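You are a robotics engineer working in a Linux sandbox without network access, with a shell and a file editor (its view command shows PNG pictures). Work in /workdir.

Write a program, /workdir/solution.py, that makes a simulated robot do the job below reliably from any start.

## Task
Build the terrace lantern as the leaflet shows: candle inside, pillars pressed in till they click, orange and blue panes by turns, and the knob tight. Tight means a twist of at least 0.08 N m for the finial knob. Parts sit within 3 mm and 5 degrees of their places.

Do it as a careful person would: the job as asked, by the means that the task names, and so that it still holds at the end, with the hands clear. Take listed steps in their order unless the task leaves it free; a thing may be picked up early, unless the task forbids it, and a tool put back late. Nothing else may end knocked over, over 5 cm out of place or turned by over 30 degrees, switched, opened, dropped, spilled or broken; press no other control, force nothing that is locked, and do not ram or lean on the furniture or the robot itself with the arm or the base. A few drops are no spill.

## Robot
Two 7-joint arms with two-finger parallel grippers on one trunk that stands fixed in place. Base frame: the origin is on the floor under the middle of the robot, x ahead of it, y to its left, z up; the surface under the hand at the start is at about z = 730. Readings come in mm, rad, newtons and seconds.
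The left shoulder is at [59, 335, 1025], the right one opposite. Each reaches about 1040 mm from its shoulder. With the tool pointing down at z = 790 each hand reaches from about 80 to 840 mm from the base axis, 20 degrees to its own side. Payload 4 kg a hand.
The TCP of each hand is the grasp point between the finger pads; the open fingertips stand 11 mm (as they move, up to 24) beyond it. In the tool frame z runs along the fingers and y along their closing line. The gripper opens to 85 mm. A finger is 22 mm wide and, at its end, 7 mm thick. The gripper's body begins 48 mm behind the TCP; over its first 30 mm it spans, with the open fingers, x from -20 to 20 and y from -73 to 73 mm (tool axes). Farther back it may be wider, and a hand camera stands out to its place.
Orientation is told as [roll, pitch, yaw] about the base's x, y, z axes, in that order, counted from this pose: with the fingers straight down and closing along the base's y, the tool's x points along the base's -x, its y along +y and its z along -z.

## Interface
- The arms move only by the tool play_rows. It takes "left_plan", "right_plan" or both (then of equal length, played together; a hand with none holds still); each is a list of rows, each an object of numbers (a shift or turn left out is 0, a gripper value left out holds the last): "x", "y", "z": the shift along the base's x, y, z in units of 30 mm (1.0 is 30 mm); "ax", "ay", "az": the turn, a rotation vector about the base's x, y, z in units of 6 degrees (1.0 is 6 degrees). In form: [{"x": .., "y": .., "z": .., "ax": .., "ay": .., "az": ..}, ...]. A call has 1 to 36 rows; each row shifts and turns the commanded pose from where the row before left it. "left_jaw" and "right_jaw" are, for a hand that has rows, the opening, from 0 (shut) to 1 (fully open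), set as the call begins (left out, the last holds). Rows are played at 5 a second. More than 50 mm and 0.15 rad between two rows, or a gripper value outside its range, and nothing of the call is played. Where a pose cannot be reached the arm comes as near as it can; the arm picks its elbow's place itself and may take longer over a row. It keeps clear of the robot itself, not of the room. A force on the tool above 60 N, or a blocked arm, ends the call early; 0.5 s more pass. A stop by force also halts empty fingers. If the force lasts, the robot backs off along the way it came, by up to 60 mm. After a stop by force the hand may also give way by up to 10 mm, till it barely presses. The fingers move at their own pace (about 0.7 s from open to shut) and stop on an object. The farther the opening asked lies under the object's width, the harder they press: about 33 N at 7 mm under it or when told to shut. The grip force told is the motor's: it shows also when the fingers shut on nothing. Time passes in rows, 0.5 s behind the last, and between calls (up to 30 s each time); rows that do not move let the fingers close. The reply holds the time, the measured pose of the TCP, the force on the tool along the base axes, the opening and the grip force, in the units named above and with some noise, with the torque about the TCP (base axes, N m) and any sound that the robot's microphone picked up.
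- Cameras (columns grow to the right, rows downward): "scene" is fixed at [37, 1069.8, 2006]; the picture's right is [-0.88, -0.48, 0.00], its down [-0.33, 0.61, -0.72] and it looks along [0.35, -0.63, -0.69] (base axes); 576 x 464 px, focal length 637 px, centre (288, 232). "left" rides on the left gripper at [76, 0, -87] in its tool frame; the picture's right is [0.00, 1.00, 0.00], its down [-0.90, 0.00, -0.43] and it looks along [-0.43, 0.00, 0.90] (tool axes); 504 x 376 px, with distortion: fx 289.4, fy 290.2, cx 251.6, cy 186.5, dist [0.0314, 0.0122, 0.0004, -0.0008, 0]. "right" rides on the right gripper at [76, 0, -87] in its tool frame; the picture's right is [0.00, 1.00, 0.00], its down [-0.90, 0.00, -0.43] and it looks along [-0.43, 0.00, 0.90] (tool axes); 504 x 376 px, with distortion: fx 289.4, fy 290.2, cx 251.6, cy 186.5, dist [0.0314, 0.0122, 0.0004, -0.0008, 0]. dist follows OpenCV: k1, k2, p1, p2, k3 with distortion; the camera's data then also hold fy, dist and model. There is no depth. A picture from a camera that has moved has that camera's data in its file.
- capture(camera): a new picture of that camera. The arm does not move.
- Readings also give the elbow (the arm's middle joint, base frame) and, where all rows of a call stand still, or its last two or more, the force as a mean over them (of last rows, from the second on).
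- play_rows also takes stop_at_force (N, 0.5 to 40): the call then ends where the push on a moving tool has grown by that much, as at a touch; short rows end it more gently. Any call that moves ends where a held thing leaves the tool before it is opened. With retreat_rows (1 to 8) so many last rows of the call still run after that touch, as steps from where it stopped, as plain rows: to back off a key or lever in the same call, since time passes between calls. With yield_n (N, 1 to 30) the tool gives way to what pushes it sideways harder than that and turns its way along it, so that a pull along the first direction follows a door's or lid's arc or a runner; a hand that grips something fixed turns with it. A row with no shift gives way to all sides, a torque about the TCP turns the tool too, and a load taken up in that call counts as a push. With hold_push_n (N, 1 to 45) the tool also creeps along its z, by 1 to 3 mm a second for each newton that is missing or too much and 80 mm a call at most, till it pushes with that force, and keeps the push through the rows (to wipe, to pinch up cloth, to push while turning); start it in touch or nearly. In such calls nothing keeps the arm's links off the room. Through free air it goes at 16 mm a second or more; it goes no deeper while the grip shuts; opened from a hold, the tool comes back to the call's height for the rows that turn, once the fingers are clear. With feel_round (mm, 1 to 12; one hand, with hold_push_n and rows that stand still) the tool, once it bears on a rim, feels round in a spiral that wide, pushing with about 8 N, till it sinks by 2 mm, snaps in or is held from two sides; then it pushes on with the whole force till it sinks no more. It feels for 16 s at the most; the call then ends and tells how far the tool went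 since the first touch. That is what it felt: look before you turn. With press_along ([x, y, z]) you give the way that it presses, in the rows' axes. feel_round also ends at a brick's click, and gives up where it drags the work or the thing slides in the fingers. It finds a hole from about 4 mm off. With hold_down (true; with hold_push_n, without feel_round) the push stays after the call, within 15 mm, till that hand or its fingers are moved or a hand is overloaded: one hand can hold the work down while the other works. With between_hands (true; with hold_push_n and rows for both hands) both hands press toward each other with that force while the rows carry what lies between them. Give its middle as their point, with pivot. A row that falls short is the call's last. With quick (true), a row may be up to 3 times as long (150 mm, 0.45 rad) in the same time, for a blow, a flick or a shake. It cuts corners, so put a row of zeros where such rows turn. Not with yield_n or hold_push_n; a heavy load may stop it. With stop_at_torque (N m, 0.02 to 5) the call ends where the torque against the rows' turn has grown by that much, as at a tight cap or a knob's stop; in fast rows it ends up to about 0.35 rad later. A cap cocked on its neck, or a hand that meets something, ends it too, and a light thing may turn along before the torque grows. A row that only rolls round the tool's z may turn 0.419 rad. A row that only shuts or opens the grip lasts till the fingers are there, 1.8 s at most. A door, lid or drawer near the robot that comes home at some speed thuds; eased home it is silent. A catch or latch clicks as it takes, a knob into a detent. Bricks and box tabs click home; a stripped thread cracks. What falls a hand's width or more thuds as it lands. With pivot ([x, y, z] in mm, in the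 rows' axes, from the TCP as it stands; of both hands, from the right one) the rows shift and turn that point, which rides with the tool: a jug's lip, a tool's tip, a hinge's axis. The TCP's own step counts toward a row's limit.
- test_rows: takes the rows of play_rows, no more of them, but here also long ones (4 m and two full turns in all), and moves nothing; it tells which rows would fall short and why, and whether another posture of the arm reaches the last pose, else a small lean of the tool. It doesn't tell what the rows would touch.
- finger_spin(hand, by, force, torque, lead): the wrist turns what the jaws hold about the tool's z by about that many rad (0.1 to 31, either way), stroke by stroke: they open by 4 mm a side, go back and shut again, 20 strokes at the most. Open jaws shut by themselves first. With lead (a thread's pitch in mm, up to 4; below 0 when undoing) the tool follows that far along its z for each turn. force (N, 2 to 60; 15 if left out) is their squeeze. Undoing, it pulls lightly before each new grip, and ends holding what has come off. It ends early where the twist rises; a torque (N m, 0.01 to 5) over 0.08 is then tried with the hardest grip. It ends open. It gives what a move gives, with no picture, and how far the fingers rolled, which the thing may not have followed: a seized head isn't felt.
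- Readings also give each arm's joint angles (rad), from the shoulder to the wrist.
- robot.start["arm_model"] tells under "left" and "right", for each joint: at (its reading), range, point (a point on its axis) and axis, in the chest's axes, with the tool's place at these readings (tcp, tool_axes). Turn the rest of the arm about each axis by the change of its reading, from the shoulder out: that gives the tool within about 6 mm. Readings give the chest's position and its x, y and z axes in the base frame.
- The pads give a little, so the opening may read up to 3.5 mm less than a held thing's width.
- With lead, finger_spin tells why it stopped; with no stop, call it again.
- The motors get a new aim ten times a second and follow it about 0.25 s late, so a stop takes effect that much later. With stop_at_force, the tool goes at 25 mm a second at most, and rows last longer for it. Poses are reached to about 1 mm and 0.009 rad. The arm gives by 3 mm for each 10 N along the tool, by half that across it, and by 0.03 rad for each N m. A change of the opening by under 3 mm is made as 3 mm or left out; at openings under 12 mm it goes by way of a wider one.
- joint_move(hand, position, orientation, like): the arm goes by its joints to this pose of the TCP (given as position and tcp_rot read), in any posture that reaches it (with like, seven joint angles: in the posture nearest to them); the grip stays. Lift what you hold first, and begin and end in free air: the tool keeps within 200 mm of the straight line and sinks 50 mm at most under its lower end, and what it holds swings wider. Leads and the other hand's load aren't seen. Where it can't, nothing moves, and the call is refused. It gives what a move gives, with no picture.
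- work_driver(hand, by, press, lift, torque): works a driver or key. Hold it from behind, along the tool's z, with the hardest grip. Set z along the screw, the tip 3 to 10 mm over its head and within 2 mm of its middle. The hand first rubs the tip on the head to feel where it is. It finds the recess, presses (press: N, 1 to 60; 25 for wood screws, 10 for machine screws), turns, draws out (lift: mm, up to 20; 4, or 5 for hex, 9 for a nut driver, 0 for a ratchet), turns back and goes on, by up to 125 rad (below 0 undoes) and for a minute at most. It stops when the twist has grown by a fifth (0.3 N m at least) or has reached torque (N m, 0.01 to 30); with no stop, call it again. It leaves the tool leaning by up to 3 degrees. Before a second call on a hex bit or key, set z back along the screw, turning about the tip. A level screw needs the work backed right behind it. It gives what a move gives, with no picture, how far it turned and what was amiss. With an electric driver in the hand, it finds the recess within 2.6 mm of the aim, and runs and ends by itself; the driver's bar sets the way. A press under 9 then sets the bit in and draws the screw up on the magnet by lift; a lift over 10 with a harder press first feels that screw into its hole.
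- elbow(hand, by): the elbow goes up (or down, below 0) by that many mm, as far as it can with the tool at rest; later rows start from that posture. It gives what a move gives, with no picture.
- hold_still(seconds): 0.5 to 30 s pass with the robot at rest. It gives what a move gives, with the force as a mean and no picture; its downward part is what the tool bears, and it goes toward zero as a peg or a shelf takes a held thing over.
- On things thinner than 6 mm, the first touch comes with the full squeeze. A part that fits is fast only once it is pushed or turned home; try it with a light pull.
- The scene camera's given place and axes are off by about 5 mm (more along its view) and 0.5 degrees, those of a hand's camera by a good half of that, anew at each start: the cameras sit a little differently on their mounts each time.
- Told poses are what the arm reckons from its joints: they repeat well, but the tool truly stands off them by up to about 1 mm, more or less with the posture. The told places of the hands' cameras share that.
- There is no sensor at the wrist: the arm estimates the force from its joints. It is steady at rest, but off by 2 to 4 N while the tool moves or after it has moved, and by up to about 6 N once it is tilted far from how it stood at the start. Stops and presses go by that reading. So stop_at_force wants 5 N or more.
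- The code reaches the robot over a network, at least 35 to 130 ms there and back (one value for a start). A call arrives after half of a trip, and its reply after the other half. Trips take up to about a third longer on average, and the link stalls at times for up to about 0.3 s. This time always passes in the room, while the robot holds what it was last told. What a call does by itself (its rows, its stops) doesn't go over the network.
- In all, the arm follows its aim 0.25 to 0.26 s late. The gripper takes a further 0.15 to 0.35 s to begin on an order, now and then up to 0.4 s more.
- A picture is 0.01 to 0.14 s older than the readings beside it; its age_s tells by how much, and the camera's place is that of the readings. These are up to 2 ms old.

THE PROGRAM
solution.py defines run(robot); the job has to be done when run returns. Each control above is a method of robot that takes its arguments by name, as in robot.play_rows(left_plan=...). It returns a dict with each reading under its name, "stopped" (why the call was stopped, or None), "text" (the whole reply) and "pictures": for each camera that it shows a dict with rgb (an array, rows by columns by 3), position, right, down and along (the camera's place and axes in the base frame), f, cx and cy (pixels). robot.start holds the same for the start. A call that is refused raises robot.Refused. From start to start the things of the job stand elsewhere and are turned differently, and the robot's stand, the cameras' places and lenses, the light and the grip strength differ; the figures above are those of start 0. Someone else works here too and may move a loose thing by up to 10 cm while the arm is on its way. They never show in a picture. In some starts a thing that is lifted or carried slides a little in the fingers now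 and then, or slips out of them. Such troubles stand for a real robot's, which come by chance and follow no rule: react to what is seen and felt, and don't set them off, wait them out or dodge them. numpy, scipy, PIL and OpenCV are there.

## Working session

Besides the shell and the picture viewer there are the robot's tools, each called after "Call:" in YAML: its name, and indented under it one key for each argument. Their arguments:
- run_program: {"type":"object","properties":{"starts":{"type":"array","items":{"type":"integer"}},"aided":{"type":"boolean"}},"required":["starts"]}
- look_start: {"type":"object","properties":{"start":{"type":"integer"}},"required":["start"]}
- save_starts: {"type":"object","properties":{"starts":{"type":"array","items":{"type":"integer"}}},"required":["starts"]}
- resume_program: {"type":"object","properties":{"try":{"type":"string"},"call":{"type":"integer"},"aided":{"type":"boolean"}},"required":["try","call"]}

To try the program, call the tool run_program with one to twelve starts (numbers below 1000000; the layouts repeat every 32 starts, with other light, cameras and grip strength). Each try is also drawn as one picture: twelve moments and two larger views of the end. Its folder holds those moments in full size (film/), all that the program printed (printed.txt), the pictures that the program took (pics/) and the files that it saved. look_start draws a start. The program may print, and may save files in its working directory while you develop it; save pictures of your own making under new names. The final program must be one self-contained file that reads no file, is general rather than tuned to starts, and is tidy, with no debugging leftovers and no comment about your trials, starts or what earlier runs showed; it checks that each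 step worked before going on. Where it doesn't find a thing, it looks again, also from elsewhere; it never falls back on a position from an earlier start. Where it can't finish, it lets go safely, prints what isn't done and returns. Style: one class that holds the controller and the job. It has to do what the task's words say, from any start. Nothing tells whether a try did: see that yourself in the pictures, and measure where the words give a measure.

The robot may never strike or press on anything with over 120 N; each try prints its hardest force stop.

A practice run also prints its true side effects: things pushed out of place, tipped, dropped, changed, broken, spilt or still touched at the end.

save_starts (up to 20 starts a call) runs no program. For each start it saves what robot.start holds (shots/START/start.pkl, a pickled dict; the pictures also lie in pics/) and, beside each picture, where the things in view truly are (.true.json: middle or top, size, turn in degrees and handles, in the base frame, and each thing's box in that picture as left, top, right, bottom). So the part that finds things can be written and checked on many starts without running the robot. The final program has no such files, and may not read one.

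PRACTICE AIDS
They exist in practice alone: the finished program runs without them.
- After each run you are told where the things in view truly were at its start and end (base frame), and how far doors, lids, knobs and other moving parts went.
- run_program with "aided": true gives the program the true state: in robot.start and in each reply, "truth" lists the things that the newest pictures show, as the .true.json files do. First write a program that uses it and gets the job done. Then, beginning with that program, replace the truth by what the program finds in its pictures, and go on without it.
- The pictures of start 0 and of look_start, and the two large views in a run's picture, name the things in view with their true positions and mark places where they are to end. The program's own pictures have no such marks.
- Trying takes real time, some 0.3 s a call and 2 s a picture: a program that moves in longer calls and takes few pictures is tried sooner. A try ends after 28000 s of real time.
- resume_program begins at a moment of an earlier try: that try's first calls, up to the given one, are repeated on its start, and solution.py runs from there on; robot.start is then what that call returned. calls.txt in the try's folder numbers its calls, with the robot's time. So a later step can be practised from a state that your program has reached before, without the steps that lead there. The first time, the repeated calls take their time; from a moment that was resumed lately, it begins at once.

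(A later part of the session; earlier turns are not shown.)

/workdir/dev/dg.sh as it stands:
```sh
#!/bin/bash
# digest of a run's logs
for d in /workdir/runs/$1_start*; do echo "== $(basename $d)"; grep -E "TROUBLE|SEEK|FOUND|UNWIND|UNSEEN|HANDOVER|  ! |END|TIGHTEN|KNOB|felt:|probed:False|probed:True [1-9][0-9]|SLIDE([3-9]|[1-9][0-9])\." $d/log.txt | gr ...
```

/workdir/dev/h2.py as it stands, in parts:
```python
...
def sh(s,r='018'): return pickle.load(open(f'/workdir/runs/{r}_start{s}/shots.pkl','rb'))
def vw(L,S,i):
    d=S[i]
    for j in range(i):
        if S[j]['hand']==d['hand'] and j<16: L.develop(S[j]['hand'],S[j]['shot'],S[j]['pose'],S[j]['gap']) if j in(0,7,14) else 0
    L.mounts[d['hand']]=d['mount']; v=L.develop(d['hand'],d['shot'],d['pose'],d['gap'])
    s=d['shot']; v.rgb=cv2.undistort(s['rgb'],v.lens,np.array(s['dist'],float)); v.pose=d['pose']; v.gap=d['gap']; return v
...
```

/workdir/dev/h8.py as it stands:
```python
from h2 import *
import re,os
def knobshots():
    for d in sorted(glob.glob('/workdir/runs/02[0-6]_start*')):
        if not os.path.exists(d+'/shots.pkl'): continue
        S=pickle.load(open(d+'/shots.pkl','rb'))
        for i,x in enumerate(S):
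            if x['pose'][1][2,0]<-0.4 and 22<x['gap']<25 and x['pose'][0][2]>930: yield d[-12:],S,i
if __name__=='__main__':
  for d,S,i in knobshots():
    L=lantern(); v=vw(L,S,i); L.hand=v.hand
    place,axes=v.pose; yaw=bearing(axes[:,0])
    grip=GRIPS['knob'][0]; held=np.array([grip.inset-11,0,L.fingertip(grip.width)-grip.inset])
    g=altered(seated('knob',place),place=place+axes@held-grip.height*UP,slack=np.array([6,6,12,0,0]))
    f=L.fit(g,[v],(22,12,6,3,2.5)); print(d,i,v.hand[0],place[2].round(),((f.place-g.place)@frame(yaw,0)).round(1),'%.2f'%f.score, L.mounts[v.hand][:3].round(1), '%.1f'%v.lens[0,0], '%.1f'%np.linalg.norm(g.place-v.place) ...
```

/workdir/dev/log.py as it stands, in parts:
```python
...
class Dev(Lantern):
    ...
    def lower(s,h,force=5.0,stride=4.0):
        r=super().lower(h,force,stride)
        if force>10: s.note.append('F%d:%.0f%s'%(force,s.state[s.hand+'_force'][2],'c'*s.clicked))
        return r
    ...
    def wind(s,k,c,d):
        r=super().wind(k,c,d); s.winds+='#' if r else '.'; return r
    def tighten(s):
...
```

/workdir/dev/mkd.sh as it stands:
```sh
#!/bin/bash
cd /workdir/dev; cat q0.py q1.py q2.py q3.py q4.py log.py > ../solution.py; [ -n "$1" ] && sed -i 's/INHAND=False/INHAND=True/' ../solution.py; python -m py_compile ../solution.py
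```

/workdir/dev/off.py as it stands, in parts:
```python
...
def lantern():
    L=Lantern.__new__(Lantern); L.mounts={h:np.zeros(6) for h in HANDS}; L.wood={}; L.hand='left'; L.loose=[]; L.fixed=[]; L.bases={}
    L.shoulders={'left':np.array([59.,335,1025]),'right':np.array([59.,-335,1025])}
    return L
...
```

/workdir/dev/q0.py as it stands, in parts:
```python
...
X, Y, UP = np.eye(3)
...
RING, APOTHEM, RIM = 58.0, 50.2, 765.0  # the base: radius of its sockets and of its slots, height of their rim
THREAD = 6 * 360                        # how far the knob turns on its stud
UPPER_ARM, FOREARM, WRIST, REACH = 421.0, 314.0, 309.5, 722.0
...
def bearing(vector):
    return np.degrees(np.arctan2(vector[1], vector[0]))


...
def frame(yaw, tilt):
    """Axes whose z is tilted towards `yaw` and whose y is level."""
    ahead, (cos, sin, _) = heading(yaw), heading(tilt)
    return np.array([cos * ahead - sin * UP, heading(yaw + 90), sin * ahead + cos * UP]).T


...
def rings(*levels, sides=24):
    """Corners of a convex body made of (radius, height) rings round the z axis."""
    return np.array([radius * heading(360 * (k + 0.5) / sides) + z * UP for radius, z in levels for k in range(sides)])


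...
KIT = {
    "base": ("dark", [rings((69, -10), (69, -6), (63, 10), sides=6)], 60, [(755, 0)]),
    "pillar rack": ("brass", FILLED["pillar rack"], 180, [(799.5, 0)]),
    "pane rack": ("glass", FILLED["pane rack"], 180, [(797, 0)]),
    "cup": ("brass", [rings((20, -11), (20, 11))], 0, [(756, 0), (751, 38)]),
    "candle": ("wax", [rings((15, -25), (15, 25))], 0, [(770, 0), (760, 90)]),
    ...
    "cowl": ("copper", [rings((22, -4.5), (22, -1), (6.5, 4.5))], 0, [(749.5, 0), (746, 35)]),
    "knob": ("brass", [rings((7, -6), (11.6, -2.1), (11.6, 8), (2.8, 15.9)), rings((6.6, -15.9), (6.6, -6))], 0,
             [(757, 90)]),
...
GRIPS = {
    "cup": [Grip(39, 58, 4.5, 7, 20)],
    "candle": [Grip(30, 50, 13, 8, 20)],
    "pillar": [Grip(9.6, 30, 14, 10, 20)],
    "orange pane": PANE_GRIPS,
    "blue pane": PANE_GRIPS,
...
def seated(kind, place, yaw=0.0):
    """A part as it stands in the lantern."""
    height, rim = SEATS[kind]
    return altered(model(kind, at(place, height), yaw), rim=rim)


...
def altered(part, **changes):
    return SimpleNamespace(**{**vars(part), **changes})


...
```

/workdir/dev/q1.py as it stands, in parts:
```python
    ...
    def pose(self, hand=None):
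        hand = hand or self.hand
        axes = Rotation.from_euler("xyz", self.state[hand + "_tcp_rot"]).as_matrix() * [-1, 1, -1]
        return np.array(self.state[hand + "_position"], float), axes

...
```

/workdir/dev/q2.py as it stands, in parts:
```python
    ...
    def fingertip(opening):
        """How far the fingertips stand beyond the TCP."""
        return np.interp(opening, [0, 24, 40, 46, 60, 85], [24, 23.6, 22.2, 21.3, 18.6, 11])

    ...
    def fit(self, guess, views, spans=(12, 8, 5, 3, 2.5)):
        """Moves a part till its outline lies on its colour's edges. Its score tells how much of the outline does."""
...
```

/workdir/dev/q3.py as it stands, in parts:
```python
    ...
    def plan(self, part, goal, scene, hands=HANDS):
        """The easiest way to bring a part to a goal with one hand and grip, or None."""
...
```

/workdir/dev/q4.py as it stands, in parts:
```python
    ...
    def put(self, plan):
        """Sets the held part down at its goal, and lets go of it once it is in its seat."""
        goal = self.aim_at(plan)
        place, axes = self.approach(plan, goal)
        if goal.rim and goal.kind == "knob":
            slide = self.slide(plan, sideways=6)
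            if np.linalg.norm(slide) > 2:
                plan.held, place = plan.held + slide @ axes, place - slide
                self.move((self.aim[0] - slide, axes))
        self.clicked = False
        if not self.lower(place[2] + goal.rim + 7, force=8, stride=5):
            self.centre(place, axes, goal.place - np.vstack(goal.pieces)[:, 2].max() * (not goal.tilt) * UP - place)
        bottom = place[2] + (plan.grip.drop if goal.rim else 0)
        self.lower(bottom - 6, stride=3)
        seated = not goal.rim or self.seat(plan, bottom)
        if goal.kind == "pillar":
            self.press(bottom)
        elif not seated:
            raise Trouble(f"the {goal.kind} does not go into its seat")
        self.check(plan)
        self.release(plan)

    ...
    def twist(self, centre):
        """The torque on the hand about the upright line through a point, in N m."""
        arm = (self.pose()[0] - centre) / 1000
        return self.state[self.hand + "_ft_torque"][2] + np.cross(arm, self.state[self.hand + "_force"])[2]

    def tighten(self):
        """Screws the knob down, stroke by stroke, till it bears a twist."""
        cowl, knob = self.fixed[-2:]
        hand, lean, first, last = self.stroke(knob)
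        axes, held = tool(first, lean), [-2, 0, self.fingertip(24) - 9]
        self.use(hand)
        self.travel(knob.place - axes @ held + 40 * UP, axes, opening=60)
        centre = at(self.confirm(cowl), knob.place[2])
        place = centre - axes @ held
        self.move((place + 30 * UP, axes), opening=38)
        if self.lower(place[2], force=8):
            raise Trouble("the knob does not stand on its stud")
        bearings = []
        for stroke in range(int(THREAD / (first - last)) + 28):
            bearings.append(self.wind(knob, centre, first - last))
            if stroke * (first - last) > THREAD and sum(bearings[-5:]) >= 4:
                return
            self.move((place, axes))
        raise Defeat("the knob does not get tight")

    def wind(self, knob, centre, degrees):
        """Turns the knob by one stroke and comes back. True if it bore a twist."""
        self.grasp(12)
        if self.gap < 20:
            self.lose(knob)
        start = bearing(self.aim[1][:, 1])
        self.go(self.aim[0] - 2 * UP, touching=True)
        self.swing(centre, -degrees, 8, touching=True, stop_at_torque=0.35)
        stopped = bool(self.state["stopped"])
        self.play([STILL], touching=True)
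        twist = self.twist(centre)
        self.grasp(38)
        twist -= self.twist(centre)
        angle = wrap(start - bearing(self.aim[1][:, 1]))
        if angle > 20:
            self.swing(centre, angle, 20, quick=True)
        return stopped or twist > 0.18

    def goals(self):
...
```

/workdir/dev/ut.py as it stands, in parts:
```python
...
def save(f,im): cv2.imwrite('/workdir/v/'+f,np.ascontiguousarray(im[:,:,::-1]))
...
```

View /workdir/v/a.png

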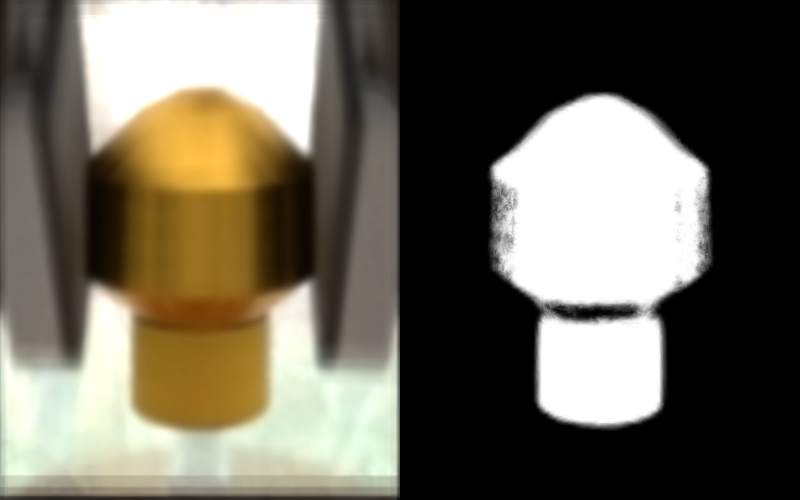

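```bash
cd /workdir/dev && cat > h9.py <<'E'
from h8 import *
import sys
D=[]
for d,S,i in knobshots():
    L=lantern(); v=vw(L,S,i); L.hand=v.hand; D.append((d,i,L,v))
M={'old':KIT['knob'][1],
'a':[rings((6,-6),(11,-2.2),(11,7.6),(2,15.6)),rings((6.25,-16),(6.25,-6))],
'b':[rings((6,-6),(11.1,-2),(11.1,8),(2,16)),rings((6.3,-16),(6.3,-6))],
'c':[rings((6,-6),(11,-2),(11,8),(2,16)),rings((6.2,-16),(6.2,-6))],
}
for n,pieces in M.items():
    R=[]
    for d,i,L,v in D:
        place,axes=v.pose; yaw=bearing(axes[:,0])
        grip=GRIPS['knob'][0]; held=np.array([grip.inset-11,0,L.fingertip(grip.width)-grip.inset])
        g=altered(seated('knob',place),place=place+axes@held-grip.height*UP,slack=np.array([6,6,12,0,0]),pieces=pieces)
        f=L.fit(g,[v],(22,12,6,3,2.5)); R.append(np.r_[(f.place-g.place)@frame(yaw,0),f.score])
    R=np.array(R); print(n,'med',np.median(R,0).round(2)); print(' ',' '.join('%s:%.1f'%(d[0][-3:],r) for d,r in zip(D,R[:,0])))
E
python h9.py; sed -n 1,30p g10.py
```

```text
old med [-5.65  0.05 -1.68  0.83]
  rt1:-2.9 100:-5.6 101:-2.3 101:-1.9 109:-4.6 109:-4.3 130:-5.1 135:-17.1 135:-6.5 136:-5.7 136:-5.7 169:-6.4 170:-6.4 171:-6.5 171:-5.6 172:-3.8 172:-3.6 175:-1.6 175:-1.5 176:-6.0 176:-6.0 176:-5.9 176:-5.6 177:-6.0 177:-6.4 178:-6.8
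a med [-2.29  0.08 -0.5   0.85]
  rt1:0.2 100:-2.4 101:0.8 101:1.3 109:-1.2 109:-0.6 130:-1.7 135:-13.4 135:-3.4 136:-2.3 136:-2.3 169:-3.2 170:-2.8 171:-3.3 171:-2.3 172:-0.7 172:-0.5 175:1.9 175:1.9 176:-2.7 176:-2.8 176:-2.5 176:-2.2 177:-2.4 177:-2.8 178:-3.4
b med [-3.9   0.07 -1.07  0.85]
  rt1:-1.4 100:-4.0 101:-0.6 101:-0.3 109:-2.7 109:-2.3 130:-3.3 135:-15.1 135:-5.0 136:-3.9 136:-3.9 169:-4.7 170:-4.5 171:-4.8 171:-3.9 172:-2.2 172:-2.0 175:0.4 175:0.4 176:-4.2 176:-4.4 176:-4.1 176:-3.8 177:-4.1 177:-4.4 178:-5.0
c med [-3.58  0.06 -0.99  0.84]
  rt1:-1.2 100:-3.7 101:-0.4 101:-0.0 109:-2.4 109:-1.9 130:-3.0 135:-14.7 135:-4.7 136:-3.5 136:-3.6 169:-4.3 170:-4.2 171:-4.6 171:-3.5 172:-1.9 172:-1.6 175:0.6 175:0.6 176:-3.8 176:-4.1 176:-3.8 176:-3.5 177:-3.9 177:-4.1 178:-4.8
from off import *
import sys
D=datas(); E={}; ims=[]
for s,d in D.items():
    L=calib(s,d); o=d['origin']; out=[]
    V=views(L,d,['roof','pillar0','pillar1','knob','cowl','cup','candle','pane5','pane2','pane1','left_survey','right_survey']); sv=[V['left_survey'],V['right_survey']]
    for n,k,c in (('roof','roof',None),('pillar0','pillar',[624,-145,799.5]),('pillar1','pillar',[564,-265,799.5]),('knob','knob',None),('cowl','cowl',None),('cup','cup',None),('candle','candle',None),('pane5','orange pane',[589,280,797]),('pane2','blue pane',[589,166,797]),('pane1','orange pane',[589,128,797])):
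        if c is None:
            g=L.search(k,sv,[L.bases['left']])[0]; T=tr(d,k); c=np.array(T[0]['centre']) if T else g.place
        else: c=o+c; g=model(k,c+[1,1,0],90*('pane' in k)); T=[]
        p=L.fit(g,[V[n]],(8,5,3,2.5)); e=p.place-c
        out.append(f"{n} {e[0]:.1f},{e[1]:.1f}"+(f",{e[2]:.1f} t{p.tilt:.0f}/{T[0]['tilt']}" if 0<p.tilt<80 else '')+(f" y{p.yaw:.0f}" if p.slack[3] else '')+f" s{p.score:.2f}")
        E.setdefault(n,[]).append(np.r_[e[:2],p.score,p.swell])
        if s in (101,109,123,100): ims.append(draw(L,V[n],[p],1,crop=125) if n=='roof' else draw(L,V[n],[p],2,crop=62)[:,:]); ims[-1]=cv2.resize(ims[-1],(250,250))
    print(s,'; '.join(out))
for n,e in E.items(): print(n,np.mean(e,0).round(2),np.std(e,0).round(2))
save('a.png',grid(ims,7))
```

```bash
cd /workdir/dev && grep -l "two sides" ../runs/*/log.txt ../runs/*/printed.txt 2>/dev/null | head; grep -h "went since" ../runs/026_start17[16]/log.txt | cut -c1-500; grep -h "two sides" ../runs/*/log.txt ../runs/*/printed.txt | cut -c1-400 | head -8; grep -n "FEEL" old/*.py x*.py | head -5
```

```text
../runs/020_start109/log.txt
../runs/022_start130/log.txt
../runs/022_start136/log.txt
../runs/024_start136/log.txt
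../runs/025_start136/log.txt
../runs/026_start172/log.txt
../runs/026_start175/log.txt
../runs/026_start176/log.txt
../runs/008_start1/printed.txt
../runs/009_start1/printed.txt
623     ! r [680.8 -12.5 953.6] ["right joints allow a turn about the tool's z of: [6.283, -1.396]", 'the right tool went since the first touch: [3.0, -0.2, -3.2]']
660     ! l [719.5  32.2 949.5] ["left joints allow a turn about the tool's z of: [1.396, -5.934]", 'the left tool went since the first touch: [-5.7, -2.3, -9.3]', 'stopped in row 2 (left hand): it sank and bears again, or is held from two sides; the commanded pose is now the measured one']
780     ! r [731.4  44.8 955.3] ["right joints allow a turn about the tool's z of: [5.585, -1.222]", 'the right tool went since the first touch: [6.1, -2.3, -2.8]']
243     ! l [787.4  15.1 845.6] ["left joints allow a turn about the tool's z of: [3.316, -3.84]", 'the left tool went since the first touch: [-0.8, 0.6, -12.3]', 'heard: snap', 'stopped in row 2 (left hand): it sank and bears again, or is held from two sides; the commanded pose is now the measured one']
240     ! r [688.7  45.4 846.7] ["right joints allow a turn about the tool's z of: [3.491, -3.665]", 'the right tool went since the first touch: [-2.0, -0.3, -0.9]', 'heard: snap', 'stopped in row 2 (right hand): it sank and bears again, or is held from two sides; the commanded pose is now the measured one']
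608     ! l [744.8  88.8 935.5] ["left joints allow a turn about the tool's z of: [3.316, -3.316]", 'the left tool went since the first touch: [0.0, 0.1, -16.4]', 'stopped in row 2 (left hand): it sank and bears again, or is held from two sides; the commanded pose is now the measured one']
346     ! l [737.9  41.6 826.8] ["left joints allow a turn about the tool's z of: [3.316, -4.363]", 'the left tool went since the first touch: [0.3, 5.0, -11.7]', 'stopped in row 2 (left hand): it sank and bears again, or is held from two sides; the commanded pose is now the measured one']
242     ! l [790.9 122.2 831.4] ["left joints allow a turn about the tool's z of: [3.316, -3.491]", 'the left tool went since the first touch: [1.2, 3.9, -11.9]', 'stopped in row 2 (left hand): it sank and bears again, or is held from two sides; the commanded pose is now the measured one']
262     ! l [741.3  50.5 831.2] ["left joints allow a turn about the tool's z of: [3.316, -3.665]", 'the left tool went since the first touch: [-0.5, 0.1, -1.0]', 'heard: snap', 'stopped in row 2 (left hand): it sank and bears again, or is held from two sides; the commanded pose is now the measured one']
277     ! l [640.3  62.8 830.4] ["left joints allow a turn about the tool's z of: [3.665, -4.014]", 'the left tool went since the first touch: [-0.3, 0.9, -1.0]', 'heard: snap', 'stopped in row 2 (left hand): it sank and bears again, or is held from two sides; the commanded pose is now the measured one']
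660     ! l [719.5  32.2 949.5] ["left joints allow a turn about the tool's z of: [1.396, -5.934]", 'the left tool went since the first touch: [-5.7, -2.3, -9.3]', 'stopped in row 2 (left hand): it sank and bears again, or is held from two sides; the commanded pose is now the measured one']
```

```bash
cd /workdir/dev && python - <<'E'
s=open('q0.py').read()
a=s.index('    "knob": ("brass"'); b=s.index('}',a)
s=s[:a]+'''    "knob": ("brass", [rings((6, -6), (10.9, -2.2), (10.9, 7.5), (2, 15.3)), rings((6.2, -15.8), (6.2, -6))], 0, [(757, 90)]),
'''+s[b:]
open('q0.py','w').write(s)
E
python h9.py | head -2; ls ../runs/026_start176; tail -22 ../runs/026_start176/calls.txt | cut -c1-220
```

```text
old med [-0.85  0.1  -0.18  0.87]
  rt1:1.6 100:-0.9 101:2.3 101:2.7 109:0.2 109:0.7 130:-0.2 135:-11.9 135:-1.9 136:-0.8 136:-0.9 169:-1.6 170:-1.3 171:-1.6 171:-0.8 172:0.8 172:1.0 175:3.4 175:3.3 176:-1.2 176:-1.3 176:-1.0 176:-0.7 177:-1.1 177:-1.4 178:-1.9
calls.txt
film
film.png
log.txt
pics
printed.txt
shots.pkl
solution.py
657 1042.6 s play_rows
658 1045.8 s play_rows
659 1046.5 s play_rows
660 1047.7 s play_rows
661 1049.9 s play_rows
662 1050.8 s play_rows
663 1052.2 s play_rows
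664 1052.9 s play_rows
665 1055.9 s play_rows
666 1056.6 s play_rows
667 1057.8 s play_rows
668 1060.3 s play_rows
669 1061.3 s play_rows
670 1062.6 s play_rows
671 1063.4 s play_rows
672 1067.1 s play_rows
673 1067.8 s play_rows
674 1069.0 s play_rows
675 1071.4 s play_rows
676 1072.6 s play_rows
677 1073.5 s play_rows
678 1076.7 s play_rows
```

```bash
cd /workdir/dev && sed -n 3,12p ../runs/026_start172/log.txt | cut -c1-250; cat > h10.py <<'E'
from h2 import *
L=lantern(); S=sh(172,'026'); ims=[]
for i in (19,20,21):
    v=vw(L,S,i); ims.append(v.rgb[::-1,::-1]); print(i,v.pose[0].round(1),S[i]['time'])
save('a.png',np.hstack(ims))
E
python h10.py
```

```text
51 found roof(769,-243,y33,t0,s0.86) cup(749,191,y0,t0,s1.00) cand(749,267,y0,t0,s0.99) cowl(591,34,y0,t0,s1.00) knob(641,-75,y98,t90,s1.00) ppppppbobboo 0.58
69   SEEK cup [748.9043017  190.67749823 756.        ] #17
73   FOUND [706. 133. 756.] y0 t0 s0.99
73 cup l-45/20>-30/20 #16 UNSEEN
95 ~cup l-15/6>-15/6 #19 d[-0.3 -0.5] s0.96 q0.3,-0.3,1.1,0.1 held[0.2 1.2] gap38.9/22N end[ 0.3 -0.2 -0.1] q0.3,-0.3,1.1,0.1
106 TROUBLE cup l-15/16>-30/16 #20 d[1.  0.4] s0.89 q0.2,-0.3,0.8,0.2 held[0. 0.] gap58.0/0N RECOVER gap58.0 at[725. 141. 783.] #21 d[-0.1  0.1] s0.90 something is in the way to the cup
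129 cup l30/16>-30/16 #22 d[ 0.3 -0.1] s0.94 q0.6,-0.3,1.0,-0.7 held[-0.5  0.1] gap40.0/22N at[-0.2 -0.5 -0.2] end[-0.2 -0.5 -0.2] q0.2,-0.3,0.9,0.2
151 cand l-15/20>-30/20 #23 d[ 0.3 -0.8] s0.74 q0.2,-0.3,0.7,0.4 held[ 0.5 -0.5] gap29.9/22N at[ 0.6 -0.3  0.1] end[ 0.6 -0.3  0.1] q0.2,-0.3,0.8,0.2
177 ~knob l-82/12>-30/12 #24 d[-1.6 -0.2] s0.97 q-0.1,-0.1,1.1,0.9 held[-0.3 -0. ] gap23.8/22N end[ 0.1 -1.1 -0.1] q0.2,-0.2,0.8,0.0
206 pill l-29/30>-30/30 #25 d[ 0.  -0.7] s0.93 q0.3,-0.2,0.6,-0.1 held[ 0.5 -0.9] gap10.1/22N at[0.4 0.1 0.6]  F16:1c end[ 0.5 -0.5 -0.8] q0.1,-0.3,0.6,0.4
19 [708.  132.3 826. ] 76.6
20 [723.6 141.1 826.4] 97.6
21 [724.7 142.1 826.4] 105.7
```

View /workdir/v/a.png

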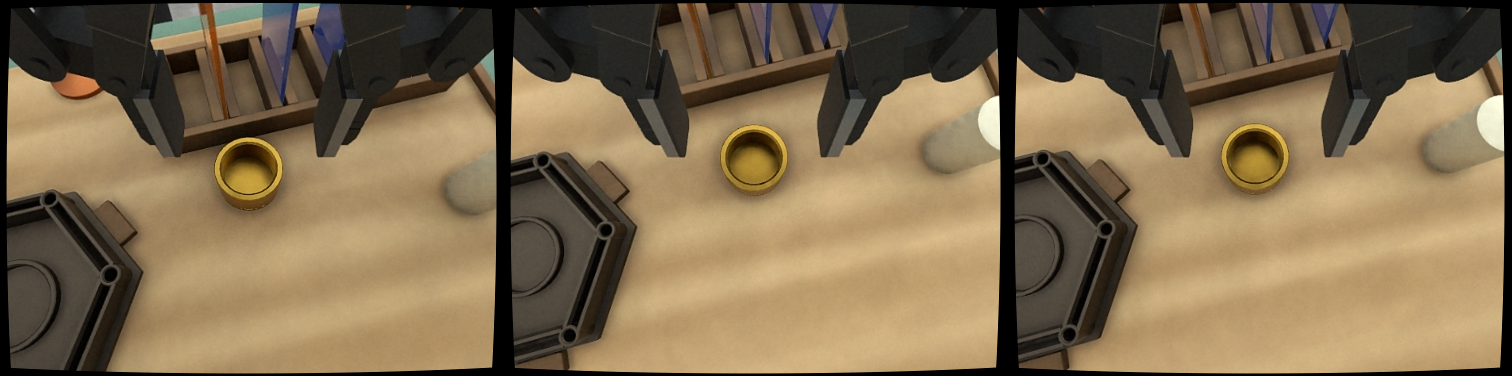

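```bash
cd /workdir/dev && python - <<'E'
s=open('q4.py').read()
def rep(a,b):
    global s
    assert s.count(a)==1,a
    s=s.replace(a,b)
rep('''            if np.linalg.norm(slide) > 2:
''','''            if np.linalg.norm(slide) > 2.7:
''')
rep('''        self.lower(bottom - 6, stride=3)
        return caught or self.pose()[0][2] < max(start - 0.6 * plan.goal.rim, bottom + plan.goal.rim / 2)
''','''        self.lower(bottom - 6, stride=3)
        height = self.pose()[0][2]
        return height > bottom - 4 and (caught or height < max(start - 0.6 * plan.goal.rim, bottom + plan.goal.rim / 2))
''')
rep('''        bearings = []
        for stroke in range(int(THREAD / (first - last)) + 28):
            bearings.append(self.wind(knob, centre, first - last))
            if stroke * (first - last) > THREAD and sum(bearings[-5:]) >= 4:
                return
''','''        strokes = []
        for _ in range(int(THREAD / (first - last)) + 28):
            strokes.append(self.wind(knob, centre, first - last))
            angles, borne = zip(*strokes)
            if sum(angles) > THREAD and sum(borne[-5:]) >= 4 or len(borne) > 12 and all(borne[-8:]):
                return
''')
rep('''"""Turns the knob by one stroke and comes back. True if it bore a twist."""''','''"""Turns the knob by one stroke and comes back. Returns how far the hand got, and whether the knob bore a twist."""''')
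rep("        return stopped or twist > 0.18\n","        return angle, stopped or twist > 0.18\n")
open('q4.py','w').write(s)
s=open('q0.py').read()
rep("THREAD = 6 * 360                        # how far the knob turns on its stud","THREAD = 6.75 * 360                     # how far the knob turns on its stud at the most")
open('q0.py','w').write(s)
s=open('log.py').read()
rep("r=super().wind(k,c,d); s.winds+='#' if r else '.'; return r","s.tw=[]; r=super().wind(k,c,d); s.winds+='#' if r[1] else '.'; print('%.0f %.2f %.2f %d'%(r[0],s.tw[0],s.tw[0]-s.tw[1],r[1]),file=open('winds.txt','a')); return r\n    def twist(s,c):\n        r=super().twist(c); s.tw.append(r); return r")
open('log.py','w').write(s)
E
./mkd.sh
```

```text
(no output)
```

Call:
run_program:
  starts: [201,202,210,181,182,184,185,188]

```text
start 201: the program ran to its end; ended at 1000 s after 646 calls; force stops 0; side effects: none; picture: runs/027_start201/film.png
truly, at the start (base frame, mm): candle cup middle [749.0, 240.0, 756.0], turned -90.0 degrees; candle middle [749.0, 315.0, 770.0], turned -90.0 degrees; orange glass pane middle [639.0, 330.0, 797.0], turned 0.0 degrees; blue glass pane middle [639.0, 254.0, 797.0], turned 0.0 degrees; orange glass pane middle [639.0, 292.0, 797.0], turned 0.0 degrees; blue glass pane middle [639.0, 216.0, 797.0], turned 0.0 degrees; orange glass pane middle [639.0, 178.0, 797.0], turned 0.0 degrees; blue glass pane middle [639.0, 140.0, 797.0], turned 0.0 degrees; lantern roof middle [784.0, -175.0, 786.0], turned -90.0 degrees; copper cowl middle [749.0, 165.0, 749.0], turned -90.0 degrees; lantern pillar middle [614.0, -95.0, 799.0], turned -90.0 degrees; lantern pillar middle [614.0, -155.0, 799.0], turned -90.0 degrees; lantern pillar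 middle [614.0, -215.0, 799.0], turned -90.0 degrees; lantern pillar middle [674.0, -95.0, 799.0], turned -90.0 degrees; lantern pillar middle [674.0, -155.0, 799.0], turned -90.0 degrees; lantern pillar middle [674.0, -215.0, 799.0], turned -90.0 degrees
truly, at the end (base frame, mm): orange glass pane middle [720.0, 84.0, 801.0], turned 28.0 degrees; blue glass pane middle [694.0, 40.0, 801.0], turned -92.0 degrees; blue glass pane middle [771.0, 82.0, 801.0], turned -32.0 degrees; lantern roof middle [744.0, 40.0, 888.0], turned -90.0 degrees; copper cowl middle [744.0, 40.0, 916.0], turned -95.0 degrees; lantern pillar middle [746.0, 97.0, 804.0], turned -76.0 degrees; lantern pillar middle [795.0, 67.0, 804.0], turned -76.0 degrees; lantern pillar middle [693.0, 12.0, 804.0], turned -92.0 degrees; lantern pillar middle [695.0, 70.0, 804.0], turned -77.0 degrees; finial knob middle [744.0, 40.0, 936.0], turned 141.0 degrees

start 202: the program ran to its end; ended at 817 s after 545 calls; force stops 0; side effects: none; picture: runs/027_start202/film.png
truly, at the start (base frame, mm): candle cup middle [544.0, 91.0, 756.0], turned -164.0 degrees; candle middle [699.0, 365.0, 770.0], turned -90.0 degrees; orange glass pane middle [589.0, 380.0, 797.0], turned 0.0 degrees; blue glass pane middle [589.0, 304.0, 797.0], turned 0.0 degrees; orange glass pane middle [589.0, 342.0, 797.0], turned 0.0 degrees; blue glass pane middle [589.0, 266.0, 797.0], turned 0.0 degrees; orange glass pane middle [589.0, 228.0, 797.0], turned 0.0 degrees; blue glass pane middle [589.0, 190.0, 797.0], turned 0.0 degrees; lantern roof middle [747.0, -162.0, 786.0], turned 39.0 degrees; copper cowl middle [699.0, 215.0, 749.0], turned -90.0 degrees; lantern pillar middle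 [564.0, -45.0, 799.0], turned -90.0 degrees; lantern pillar middle [564.0, -105.0, 799.0], turned -90.0 degrees; lantern pillar middle [564.0, -165.0, 799.0], turned -90.0 degrees; lantern pillar middle [624.0, -45.0, 799.0], turned -90.0 degrees; lantern pillar middle [624.0, -105.0, 799.0], turned -90.0 degrees; lantern pillar middle [624.0, -165.0, 799.0], turned -90.0 degrees
truly, at the end (base frame, mm): blue glass pane middle [720.0, 133.0, 801.0], turned -32.0 degrees; lantern roof middle [694.0, 90.0, 888.0], turned 30.0 degrees; copper cowl middle [694.0, 89.0, 916.0], turned -92.0 degrees; lantern pillar middle [745.0, 117.0, 804.0], turned -77.0 degrees; finial knob middle [694.0, 90.0, 936.0], turned -119.0 degrees

start 210: the program ran to its end; ended at 660 s after 428 calls; force stops 0; side effects: none; picture: runs/027_start210/film.png
truly, at the start (base frame, mm): candle cup middle [524.0, -12.0, 756.0], turned -163.0 degrees; candle middle [699.0, 215.0, 770.0], turned -90.0 degrees; orange glass pane middle [589.0, 230.0, 797.0], turned 0.0 degrees; blue glass pane middle [589.0, 154.0, 797.0], turned 0.0 degrees; orange glass pane middle [589.0, 192.0, 797.0], turned 0.0 degrees; blue glass pane middle [589.0, 116.0, 797.0], turned 0.0 degrees; orange glass pane middle [589.0, 78.0, 797.0], turned 0.0 degrees; blue glass pane middle [589.0, 40.0, 797.0], turned 0.0 degrees; lantern roof middle [734.0, -275.0, 786.0], turned -90.0 degrees; copper cowl middle [699.0, 65.0, 749.0], turned -90.0 degrees; lantern pillar middle [564.0, -195.0, 799.0], turned -90.0 degrees; lantern pillar middle [564.0, -255.0, 799.0], turned -90.0 degrees; lantern pillar middle [564.0, -315.0, 799.0], turned -90.0 degrees; lantern pillar middle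 [624.0, -195.0, 799.0], turned -90.0 degrees; lantern pillar middle [624.0, -255.0, 799.0], turned -90.0 degrees; lantern pillar middle [624.0, -315.0, 799.0], turned -90.0 degrees
truly, at the end (base frame, mm): orange glass pane middle [669.0, -104.0, 801.0], turned -30.0 degrees; blue glass pane middle [644.0, -61.0, 801.0], turned 90.0 degrees; orange glass pane middle [670.0, -17.0, 801.0], turned 30.0 degrees; blue glass pane middle [720.0, -104.0, 801.0], turned 30.0 degrees; blue glass pane middle [720.0, -17.0, 801.0], turned -30.0 degrees; lantern roof middle [695.0, -60.0, 888.0], turned -90.0 degrees; lantern pillar middle [644.0, -90.0, 804.0], turned -90.0 degrees; lantern pillar middle [644.0, -32.0, 804.0], turned -105.0 degrees; lantern pillar middle [694.0, -3.0, 804.0], turned -89.0 degrees; lantern pillar middle [745.0, -89.0, 804.0], turned -90.0 degrees; lantern pillar middle [695.0, -119.0, 804.0], turned -90.0 degrees; lantern pillar middle [744.0, -31.0, 804.0], turned -90.0 degrees; finial knob middle [568.0, -121.0, 757.0], turned -150.0 degrees
Not done: cowl, knob, tightening the knob (the cowl is not to be seen).

start 181: the program ran to its end; ended at 862 s after 560 calls; force stops 0; side effects: none; picture: runs/027_start181/film.png
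truly, at the start (base frame, mm): candle cup middle [699.0, 340.0, 756.0], turned -90.0 degrees; candle middle [699.0, 415.0, 770.0], turned -90.0 degrees; orange glass pane middle [589.0, 430.0, 797.0], turned 0.0 degrees; blue glass pane middle [589.0, 354.0, 797.0], turned 0.0 degrees; orange glass pane middle [589.0, 392.0, 797.0], turned 0.0 degrees; blue glass pane middle [589.0, 316.0, 797.0], turned 0.0 degrees; orange glass pane middle [589.0, 278.0, 797.0], turned 0.0 degrees; blue glass pane middle [589.0, 240.0, 797.0], turned 0.0 degrees; lantern roof middle [734.0, -75.0, 786.0], turned -90.0 degrees; copper cowl middle [699.0, 265.0, 749.0], turned -90.0 degrees; lantern pillar middle [564.0, 5.0, 799.0], turned -90.0 degrees; lantern pillar middle [564.0, -55.0, 799.0], turned -90.0 degrees; lantern pillar middle [564.0, -115.0, 799.0], turned -90.0 degrees; lantern pillar middle [624.0, 5.0, 799.0], turned -90.0 degrees; lantern pillar middle [624.0, -55.0, 799.0], turned -90.0 degrees; lantern pillar middle [624.0, -115.0, 799.0], turned -90.0 degrees
truly, at the end (base frame, mm): blue glass pane middle [643.0, 140.0, 801.0], turned -89.0 degrees; orange glass pane middle [669.0, 96.0, 801.0], turned -29.0 degrees; blue glass pane middle [719.0, 96.0, 801.0], turned 31.0 degrees; lantern roof middle [694.0, 140.0, 888.0], turned -87.0 degrees; copper cowl middle [694.0, 140.0, 916.0], turned -73.0 degrees; lantern pillar middle [643.0, 168.0, 804.0], turned -59.0 degrees; lantern pillar middle [744.0, 111.0, 804.0], turned -79.0 degrees; lantern pillar middle [694.0, 82.0, 804.0], turned -90.0 degrees; lantern pillar middle [644.0, 110.0, 804.0], turned -90.0 degrees; finial knob middle [694.0, 140.0, 936.0], turned -17.0 degrees; lantern work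 board middle [679.0, 140.0, 747.0], turned -90.0 degrees

start 182: the program ran to its end; ended at 897 s after 545 calls; force stops 0; side effects: none; picture: runs/027_start182/film.png
truly, at the start (base frame, mm): candle cup middle [699.0, 190.0, 756.0], turned -90.0 degrees; candle middle [699.0, 265.0, 770.0], turned -90.0 degrees; orange glass pane middle [589.0, 280.0, 797.0], turned 0.0 degrees; blue glass pane middle [589.0, 204.0, 797.0], turned 0.0 degrees; orange glass pane middle [589.0, 242.0, 797.0], turned 0.0 degrees; blue glass pane middle [589.0, 166.0, 797.0], turned 0.0 degrees; orange glass pane middle [589.0, 128.0, 797.0], turned 0.0 degrees; blue glass pane middle [589.0, 90.0, 797.0], turned 0.0 degrees; lantern roof middle [734.0, -225.0, 786.0], turned -90.0 degrees; copper cowl middle [516.0, 149.0, 748.0], turned 117.0 degrees; lantern pillar middle [564.0, -145.0, 799.0], turned -90.0 degrees; lantern pillar middle [564.0, -205.0, 799.0], turned -90.0 degrees; lantern pillar middle [564.0, -265.0, 799.0], turned -90.0 degrees; lantern pillar middle [624.0, -145.0, 799.0], turned -90.0 degrees; lantern pillar middle [624.0, -205.0, 799.0], turned -90.0 degrees; lantern pillar middle [624.0, -265.0, 799.0], turned -90.0 degrees
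truly, at the end (base frame, mm): candle cup middle [694.0, -11.0, 760.0], turned -77.0 degrees; candle middle [694.0, -10.0, 778.0], turned -108.0 degrees; orange glass pane middle [670.0, 34.0, 801.0], turned 28.0 degrees; blue glass pane middle [644.0, -9.0, 801.0], turned 88.0 degrees; orange glass pane middle [667.0, -53.0, 801.0], turned -31.0 degrees; blue glass pane middle [717.0, -55.0, 801.0], turned 28.0 degrees; orange glass pane middle [744.0, -12.0, 801.0], turned 88.0 degrees; blue glass pane middle [720.0, 33.0, 801.0], turned -32.0 degrees; lantern roof middle [694.0, -10.0, 888.0], turned -93.0 degrees; copper cowl middle [695.0, -11.0, 916.0], turned 155.0 degrees; lantern pillar middle [745.0, 17.0, 804.0], turned -77.0 degrees; lantern pillar middle [696.0, 48.0, 804.0], turned -77.0 degrees; lantern pillar middle [645.0, 20.0, 804.0], turned -77.0 degrees; lantern pillar middle [693.0, -68.0, 804.0], turned -92.0 degrees; lantern pillar middle [744.0, -41.0, 804.0], turned -92.0 degrees; lantern pillar middle [643.0, -38.0, 804.0], turned -91.0 degrees

start 184: the program ran to its end; ended at 866 s after 553 calls; force stops 0; side effects: none; picture: runs/027_start184/film.png
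truly, at the start (base frame, mm): candle cup middle [699.0, 190.0, 756.0], turned -90.0 degrees; candle middle [699.0, 265.0, 770.0], turned -90.0 degrees; orange glass pane middle [589.0, 280.0, 797.0], turned 0.0 degrees; blue glass pane middle [589.0, 204.0, 797.0], turned 0.0 degrees; orange glass pane middle [589.0, 242.0, 797.0], turned 0.0 degrees; blue glass pane middle [589.0, 166.0, 797.0], turned 0.0 degrees; orange glass pane middle [589.0, 128.0, 797.0], turned 0.0 degrees; blue glass pane middle [589.0, 90.0, 797.0], turned 0.0 degrees; lantern roof middle [721.0, -260.0, 786.0], turned 109.0 degrees; copper cowl middle [513.0, 54.0, 746.0], turned 103.0 degrees; lantern pillar middle [564.0, -145.0, 799.0], turned -90.0 degrees; lantern pillar middle [564.0, -205.0, 799.0], turned -90.0 degrees; lantern pillar middle [564.0, -265.0, 799.0], turned -90.0 degrees; lantern pillar middle [624.0, -145.0, 799.0], turned -90.0 degrees; lantern pillar middle [624.0, -205.0, 799.0], turned -90.0 degrees; lantern pillar middle [624.0, -265.0, 799.0], turned -90.0 degrees
truly, at the end (base frame, mm): candle cup middle [694.0, -10.0, 760.0], turned -77.0 degrees; candle middle [693.0, -10.0, 778.0], turned -106.0 degrees; orange glass pane middle [670.0, 34.0, 801.0], turned 28.0 degrees; blue glass pane middle [644.0, -9.0, 801.0], turned 88.0 degrees; orange glass pane middle [668.0, -53.0, 801.0], turned -32.0 degrees; blue glass pane middle [718.0, -54.0, 801.0], turned 28.0 degrees; orange glass pane middle [745.0, -12.0, 801.0], turned 88.0 degrees; blue glass pane middle [721.0, 33.0, 801.0], turned -32.0 degrees; lantern roof middle [694.0, -11.0, 888.0], turned 149.0 degrees; copper cowl middle [695.0, -11.0, 916.0], turned 134.0 degrees; lantern pillar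 middle [745.0, 17.0, 804.0], turned -77.0 degrees; lantern pillar middle [696.0, 48.0, 804.0], turned -77.0 degrees; lantern pillar middle [645.0, 20.0, 804.0], turned -77.0 degrees; lantern pillar middle [693.0, -68.0, 804.0], turned -91.0 degrees; lantern pillar middle [744.0, -41.0, 804.0], turned -91.0 degrees; lantern pillar middle [643.0, -38.0, 804.0], turned -92.0 degrees

start 185: the program ran to its end; ended at 943 s after 611 calls; force stops 0; side effects: none; picture: runs/027_start185/film.png
truly, at the start (base frame, mm): candle cup middle [749.0, 240.0, 756.0], turned -90.0 degrees; candle middle [749.0, 315.0, 770.0], turned -90.0 degrees; orange glass pane middle [639.0, 330.0, 797.0], turned 0.0 degrees; blue glass pane middle [639.0, 254.0, 797.0], turned 0.0 degrees; orange glass pane middle [639.0, 292.0, 797.0], turned 0.0 degrees; blue glass pane middle [639.0, 216.0, 797.0], turned 0.0 degrees; orange glass pane middle [639.0, 178.0, 797.0], turned 0.0 degrees; blue glass pane middle [639.0, 140.0, 797.0], turned 0.0 degrees; lantern roof middle [783.0, -191.0, 786.0], turned -168.0 degrees; copper cowl middle [749.0, 165.0, 749.0], turned -90.0 degrees; lantern pillar middle [614.0, -95.0, 799.0], turned -90.0 degrees; lantern pillar middle [614.0, -155.0, 799.0], turned -90.0 degrees; lantern pillar middle [614.0, -215.0, 799.0], turned -90.0 degrees; lantern pillar middle [674.0, -95.0, 799.0], turned -90.0 degrees; lantern pillar middle [674.0, -155.0, 799.0], turned -90.0 degrees; lantern pillar middle [674.0, -215.0, 799.0], turned -90.0 degrees
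truly, at the end (base frame, mm): orange glass pane middle [718.0, 83.0, 801.0], turned 30.0 degrees; blue glass pane middle [693.0, 39.0, 801.0], turned -90.0 degrees; blue glass pane middle [769.0, 83.0, 801.0], turned -30.0 degrees; lantern roof middle [743.0, 40.0, 888.0], turned -150.0 degrees; copper cowl middle [743.0, 41.0, 916.0], turned -88.0 degrees; lantern pillar middle [793.0, 69.0, 804.0], turned -90.0 degrees; lantern pillar middle [743.0, 98.0, 804.0], turned -90.0 degrees; lantern pillar middle [693.0, 11.0, 804.0], turned -90.0 degrees; lantern pillar middle [693.0, 69.0, 804.0], turned -75.0 degrees; finial knob middle [743.0, 40.0, 936.0], turned 143.0 degrees

start 188: the program ran to its end; ended at 65 s after 38 calls; force stops 0; side effects: none; picture: runs/027_start188/film.png
truly, at the start (base frame, mm): candle cup middle [749.0, 190.0, 756.0], turned -90.0 degrees; candle middle [749.0, 265.0, 770.0], turned -90.0 degrees; orange glass pane middle [639.0, 280.0, 797.0], turned 0.0 degrees; blue glass pane middle [639.0, 204.0, 797.0], turned 0.0 degrees; orange glass pane middle [639.0, 242.0, 797.0], turned 0.0 degrees; blue glass pane middle [639.0, 166.0, 797.0], turned 0.0 degrees; orange glass pane middle [639.0, 128.0, 797.0], turned 0.0 degrees; blue glass pane middle [639.0, 90.0, 797.0], turned 0.0 degrees; lantern roof middle [778.0, -218.0, 786.0], turned 8.0 degrees; copper cowl middle [570.0, 58.0, 749.0], turned 121.0 degrees; lantern pillar middle [614.0, -145.0, 799.0], turned -90.0 degrees; lantern pillar middle [614.0, -205.0, 799.0], turned -90.0 degrees; lantern pillar middle [614.0, -265.0, 799.0], turned -90.0 degrees; lantern pillar middle [674.0, -145.0, 799.0], turned -90.0 degrees; lantern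 pillar middle [674.0, -205.0, 799.0], turned -90.0 degrees; lantern pillar middle [674.0, -265.0, 799.0], turned -90.0 degrees
truly, at the end (base frame, mm): candle cup middle [749.0, 190.0, 756.0], turned -90.0 degrees; candle middle [749.0, 265.0, 770.0], turned -90.0 degrees; orange glass pane middle [639.0, 280.0, 797.0], turned 0.0 degrees; blue glass pane middle [639.0, 204.0, 797.0], turned 0.0 degrees; orange glass pane middle [639.0, 242.0, 797.0], turned 0.0 degrees; blue glass pane middle [639.0, 166.0, 797.0], turned 0.0 degrees; orange glass pane middle [639.0, 128.0, 797.0], turned 0.0 degrees; blue glass pane middle [639.0, 90.0, 797.0], turned 0.0 degrees; lantern roof middle [778.0, -218.0, 786.0], turned 8.0 degrees; copper cowl middle [570.0, 58.0, 749.0], turned 121.0 degrees; lantern pillar middle [614.0, -145.0, 799.0], turned -90.0 degrees; lantern pillar middle [614.0, -205.0, 799.0], turned -90.0 degrees; lantern pillar middle [614.0, -265.0, 799.0], turned -90.0 degrees; lantern pillar middle [674.0, -145.0, 799.0], turned -90.0 degrees; lantern pillar middle [674.0, -205.0, 799.0], turned -90.0 degrees; lantern pillar middle [674.0, -265.0, 799.0], turned -90.0 degrees
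Not done: cup, candle, pillar, pillar, pillar, pillar, pillar, pillar, orange pane, orange pane, orange pane, blue pane, blue pane, blue pane, roof, cowl, knob, tightening the knob (there is no clear way to bring the cup).
```

```bash
cd /workdir/dev; ./dg.sh 027 230 | grep -v "probed:True"; cat ../runs/027_start188/log.txt | cut -c1-250; for s in 201 202 181 182 184 185; do echo $s; awk '{t+=$1; printf "%s/%s%s ", $1,$3,($4?"#":"")} END{print "sum",t}' ../runs/027_start$s/winds.txt | sed 's/0\././g'; done
```

```text
== 027_start181
52   SEEK roof None #16
62   FOUND [735. -74. 786.] y0 t0 s1.00
136     ! l [566.4 111.9 907.6] ['heard: thud', 'stopped in row 17 (left hand): the held thing left the tool
142   SEEK knob [566.4 111.9 907.6] #22
149   FOUND [575. 101. 757.] y152 t90 s0.98
149 TROUBLE ~knob l-142/6>-30/6 #20 d[-1.   0.9] s0.97 gap23.5/35N RECOVER gap11.6 at[566. 112. 908.] #21 UNSEEN stopped in row 17 (left hand): the held thing left the tool
559 knob l-28/50>135/-40 #40 d[0.3 0.4] s0.97 gap24.0/36N flip #41 under[1.2 1.4] #42 KNOB[ 0.1 -0.3 -0.9] at[-0.  -1.2  1.7] #43 SLIDE0.9 end[-0.  -1.2  1.7] flip
856 TIGHTEN left 15 120 #44 .................#.#######
862 END cpu 22
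== 027_start182
52   SEEK candle None #16
70   FOUND [700. 264. 770.] y0 t0 s0.83
108   SEEK candle [699.66576437 264.02522865 770.        ] #23
113   FOUND [689. 185. 770.] y0 t0 s1.00
113 cand l-15/20>-30/20 #22 UNSEEN
600 knob r118/50>-120/-40 #42 d[-2.  -1.3] s1.00 gap23.6/24N flip #43 under[ 0.8 -0.4] #44 KNOB[-0.6  0.4 -0.5] at[-0.1  0.   1.5] end[-0.1  0.   1.5] flip
890 TIGHTEN right 20 120 #45 ........##...#.#.#.####
897 END cpu 21
== 027_start184
593 knob r-30/50>165/-40 #35 d[ 0.7 -0.7] s1.00 gap23.6/26N flip #36 under[0.5 0.9] #37 KNOB[-0.3 -0.1  0.8] at[-0.1 -0.4  0.1] end[-0.1 -0.4  0.1] flip
860 TIGHTEN right 20 120 #38 .......#.#....#...####
866 END cpu 21
== 027_start185
51   SEEK candle None #16
67   FOUND [750. 314. 770.] y0 t0 s0.79
150     ! l [790.4  12.8 830.2]  went since the first touch: [0.8, -0.6, -0.9]', 'heard: snap'
154 pill l-30/30>-30/30 #21 d[-0.6  0.9] s0.93 gap10.1/42N at[ 0.6 -0.2 10.4] #22 SLIDE1.7 RIM[ 0.6 -0.2 10.4] felt:True c end[ 1.8 -1.  -0.6]
456     ! l [632.6 253.7 961.9] ['stopped in row 5 (left hand): the held thing left the tool
460 TROUBLE blue l0/25>-90/25 #33 d[-2.1 -0.2] s0.99 gap2.8/36N RECOVER gap0.0 at[633. 254. 962.] #34 d[0.3 0.1] s1.00 stopped in row 5 (left hand): the held thing left the tool
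583 knob r56/50>-120/-40 #39 d[-1.2  1. ] s0.98 gap23.4/41N flip #40 under[1.2 1.2] #41 KNOB[-0.7 -0.3 -0. ] at[ 0.2 -0.1  0.5] end[ 0.2 -0.1  0.5] flip
937 TIGHTEN left 25 90 #42 .....##.....#....#..#..#.########
943 END cpu 20
== 027_start188
65 END cpu 11
== 027_start201
52   SEEK candle None #16
67   FOUND [750. 315. 770.] y0 t0 s0.86
564 knob r81/50>-120/-40 #36 d[-2.4  0.4] s1.00 gap23.7/24N flip #37 under[0.1 0.6] #38 KNOB[ 0.4  1.  -0.4] at[ 0.2 -0.1  0.6] end[ 0.2 -0.1  0.6] flip
994 TIGHTEN left 25 90 #39 .............#...........##..##.#..####
1000 END cpu 18
== 027_start202
50   SEEK roof None #16
60   FOUND [ 747. -163.  786.] y9 t0 s0.95
499   SEEK knob [5.36573787e+02 3.57831971e-01 7.57000000e+02] #37
505   FOUND [555.  48. 757.] y145 t90 s0.99
505 knob l-33/50>135/-40 #36 UNSEEN
536 knob l-35/50>135/-40 #39 d[-0.5  0.2] s0.96 gap24.0/43N flip #40 under[ 1.3 -0.1] #41 KNOB[-1.3 -0.1 -0.5] at[0.  0.4 1.5] #42 SLIDE0.2 end[0.  0.4 1.5] flip
812 TIGHTEN left 15 120 #43 ...............#..########
817 END cpu 19
== 027_start210
96   SEEK candle [697.91182249 214.4958026  770.        ] #18
101   FOUND [771. 178. 770.] y0 t0 s1.00
101 cand l-15/20>-30/20 #17 UNSEEN
594   SEEK cowl [694.2 -59.6 941.6] #39
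657 TROUBLE cowl l-30/20>-30/20 #36 d[1.5 2.3] s1.00 gap43.9/22N #37 under[1.4 0.2] at[ 0.3 -0.3  6.8] RECOVER gap31.6 at[694. -60. 942.] #38 UNSEEN the cowl is not to be seen
660 END cpu 21
25 base left [744.5  -8.9 755. ] 0.00 [1.4 0.8 0.1]
46 base right [743.2 -10.1 755. ] -0.18 [1.3 1.8 4.7]
51 found roof(777,-219,y38,t0,s0.91) cup(751,193,y200,t33,s0.89) cand(749,267,y0,t0,s0.97) cowl(570,58,y0,t0,s1.00) knob(590,-104,y260,t90,s0.98) ppppppbobboo 0.53
65 END cpu 11
201
90/.06 90/-.04 90/-.03 90/.05 90/.04 90/.14 90/.06 90/-.10 90/.06 90/.04 90/.00 90/-.09 90/.11 49/-.00# 90/-.01 90/.07 90/-.07 90/.03 90/-.09 90/-.06 90/-.00 90/.01 90/.03 90/.03 90/-.05 32/-.01# 83/-.01# 90/.12 90/.00 53/-.08# 90/.20# 90/.11 90/.38# 90/.00 90/.14 90/.37# 24/.01# 22/-.05# 78/-.07# sum 3221
202
120/.00 120/-.11 120/-.01 120/-.06 120/.06 120/.04 120/.15 120/.07 120/.16 120/-.13 120/-.00 120/-.07 120/.15 120/.14 120/-.01 120/.19# 120/-.09 120/.03 93/-.02# 11/-.15# 8/-.11# 8/-.07# 13/-.16# 12/-.03# 14/-.12# 13/-.00# sum 2332
181
120/-.05 120/-.03 120/-.01 120/.05 120/-.09 120/.12 120/-.11 120/.01 120/-.15 120/.01 120/.08 120/.07 120/-.10 120/.03 120/.00 120/.04 120/.08 120/-.02# 120/.09 6/-.12# 8/-.11# 5/-.12# 22/-.00# 61/-.23# 5/-.11# 43/-.09# sum 2430
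182
120/.03 120/-.01 120/.00 120/-.05 120/-.05 120/-.09 120/.11 120/.09 61/-.01# 120/.26# 120/.14 120/-.01 120/.08 120/.43# 120/.01 120/.24# 120/-.03 120/.22# 120/.14 38/.01# 5/.08# 120/.20# 120/.24# sum 2504
184
120/-.10 120/.17 120/.05 120/.01 120/.09 120/.06 120/.05 120/.33# 120/-.13 120/.19# 120/.01 120/-.04 120/-.14 120/-.07 120/.26# 120/-.18 120/.01 120/.10 98/-.03# 120/.32# 120/.21# 30/-.01# sum 2528
185
90/-.02 90/-.09 90/-.00 90/.14 90/.03 71/-.01# 23/-.01# 90/.04 90/.02 90/.13 90/-.04 90/.09 38/-.02# 90/-.01 90/.16 90/.09 90/-.07 90/.24# 90/-.03 90/.01 90/.20# 90/-.06 90/.07 90/.19# 90/.10 65/-.01# 58/-.07# 72/.00# 16/-.04# 17/-.01# 21/-.04# 4/-.14# 16/-.05# sum 2381
```

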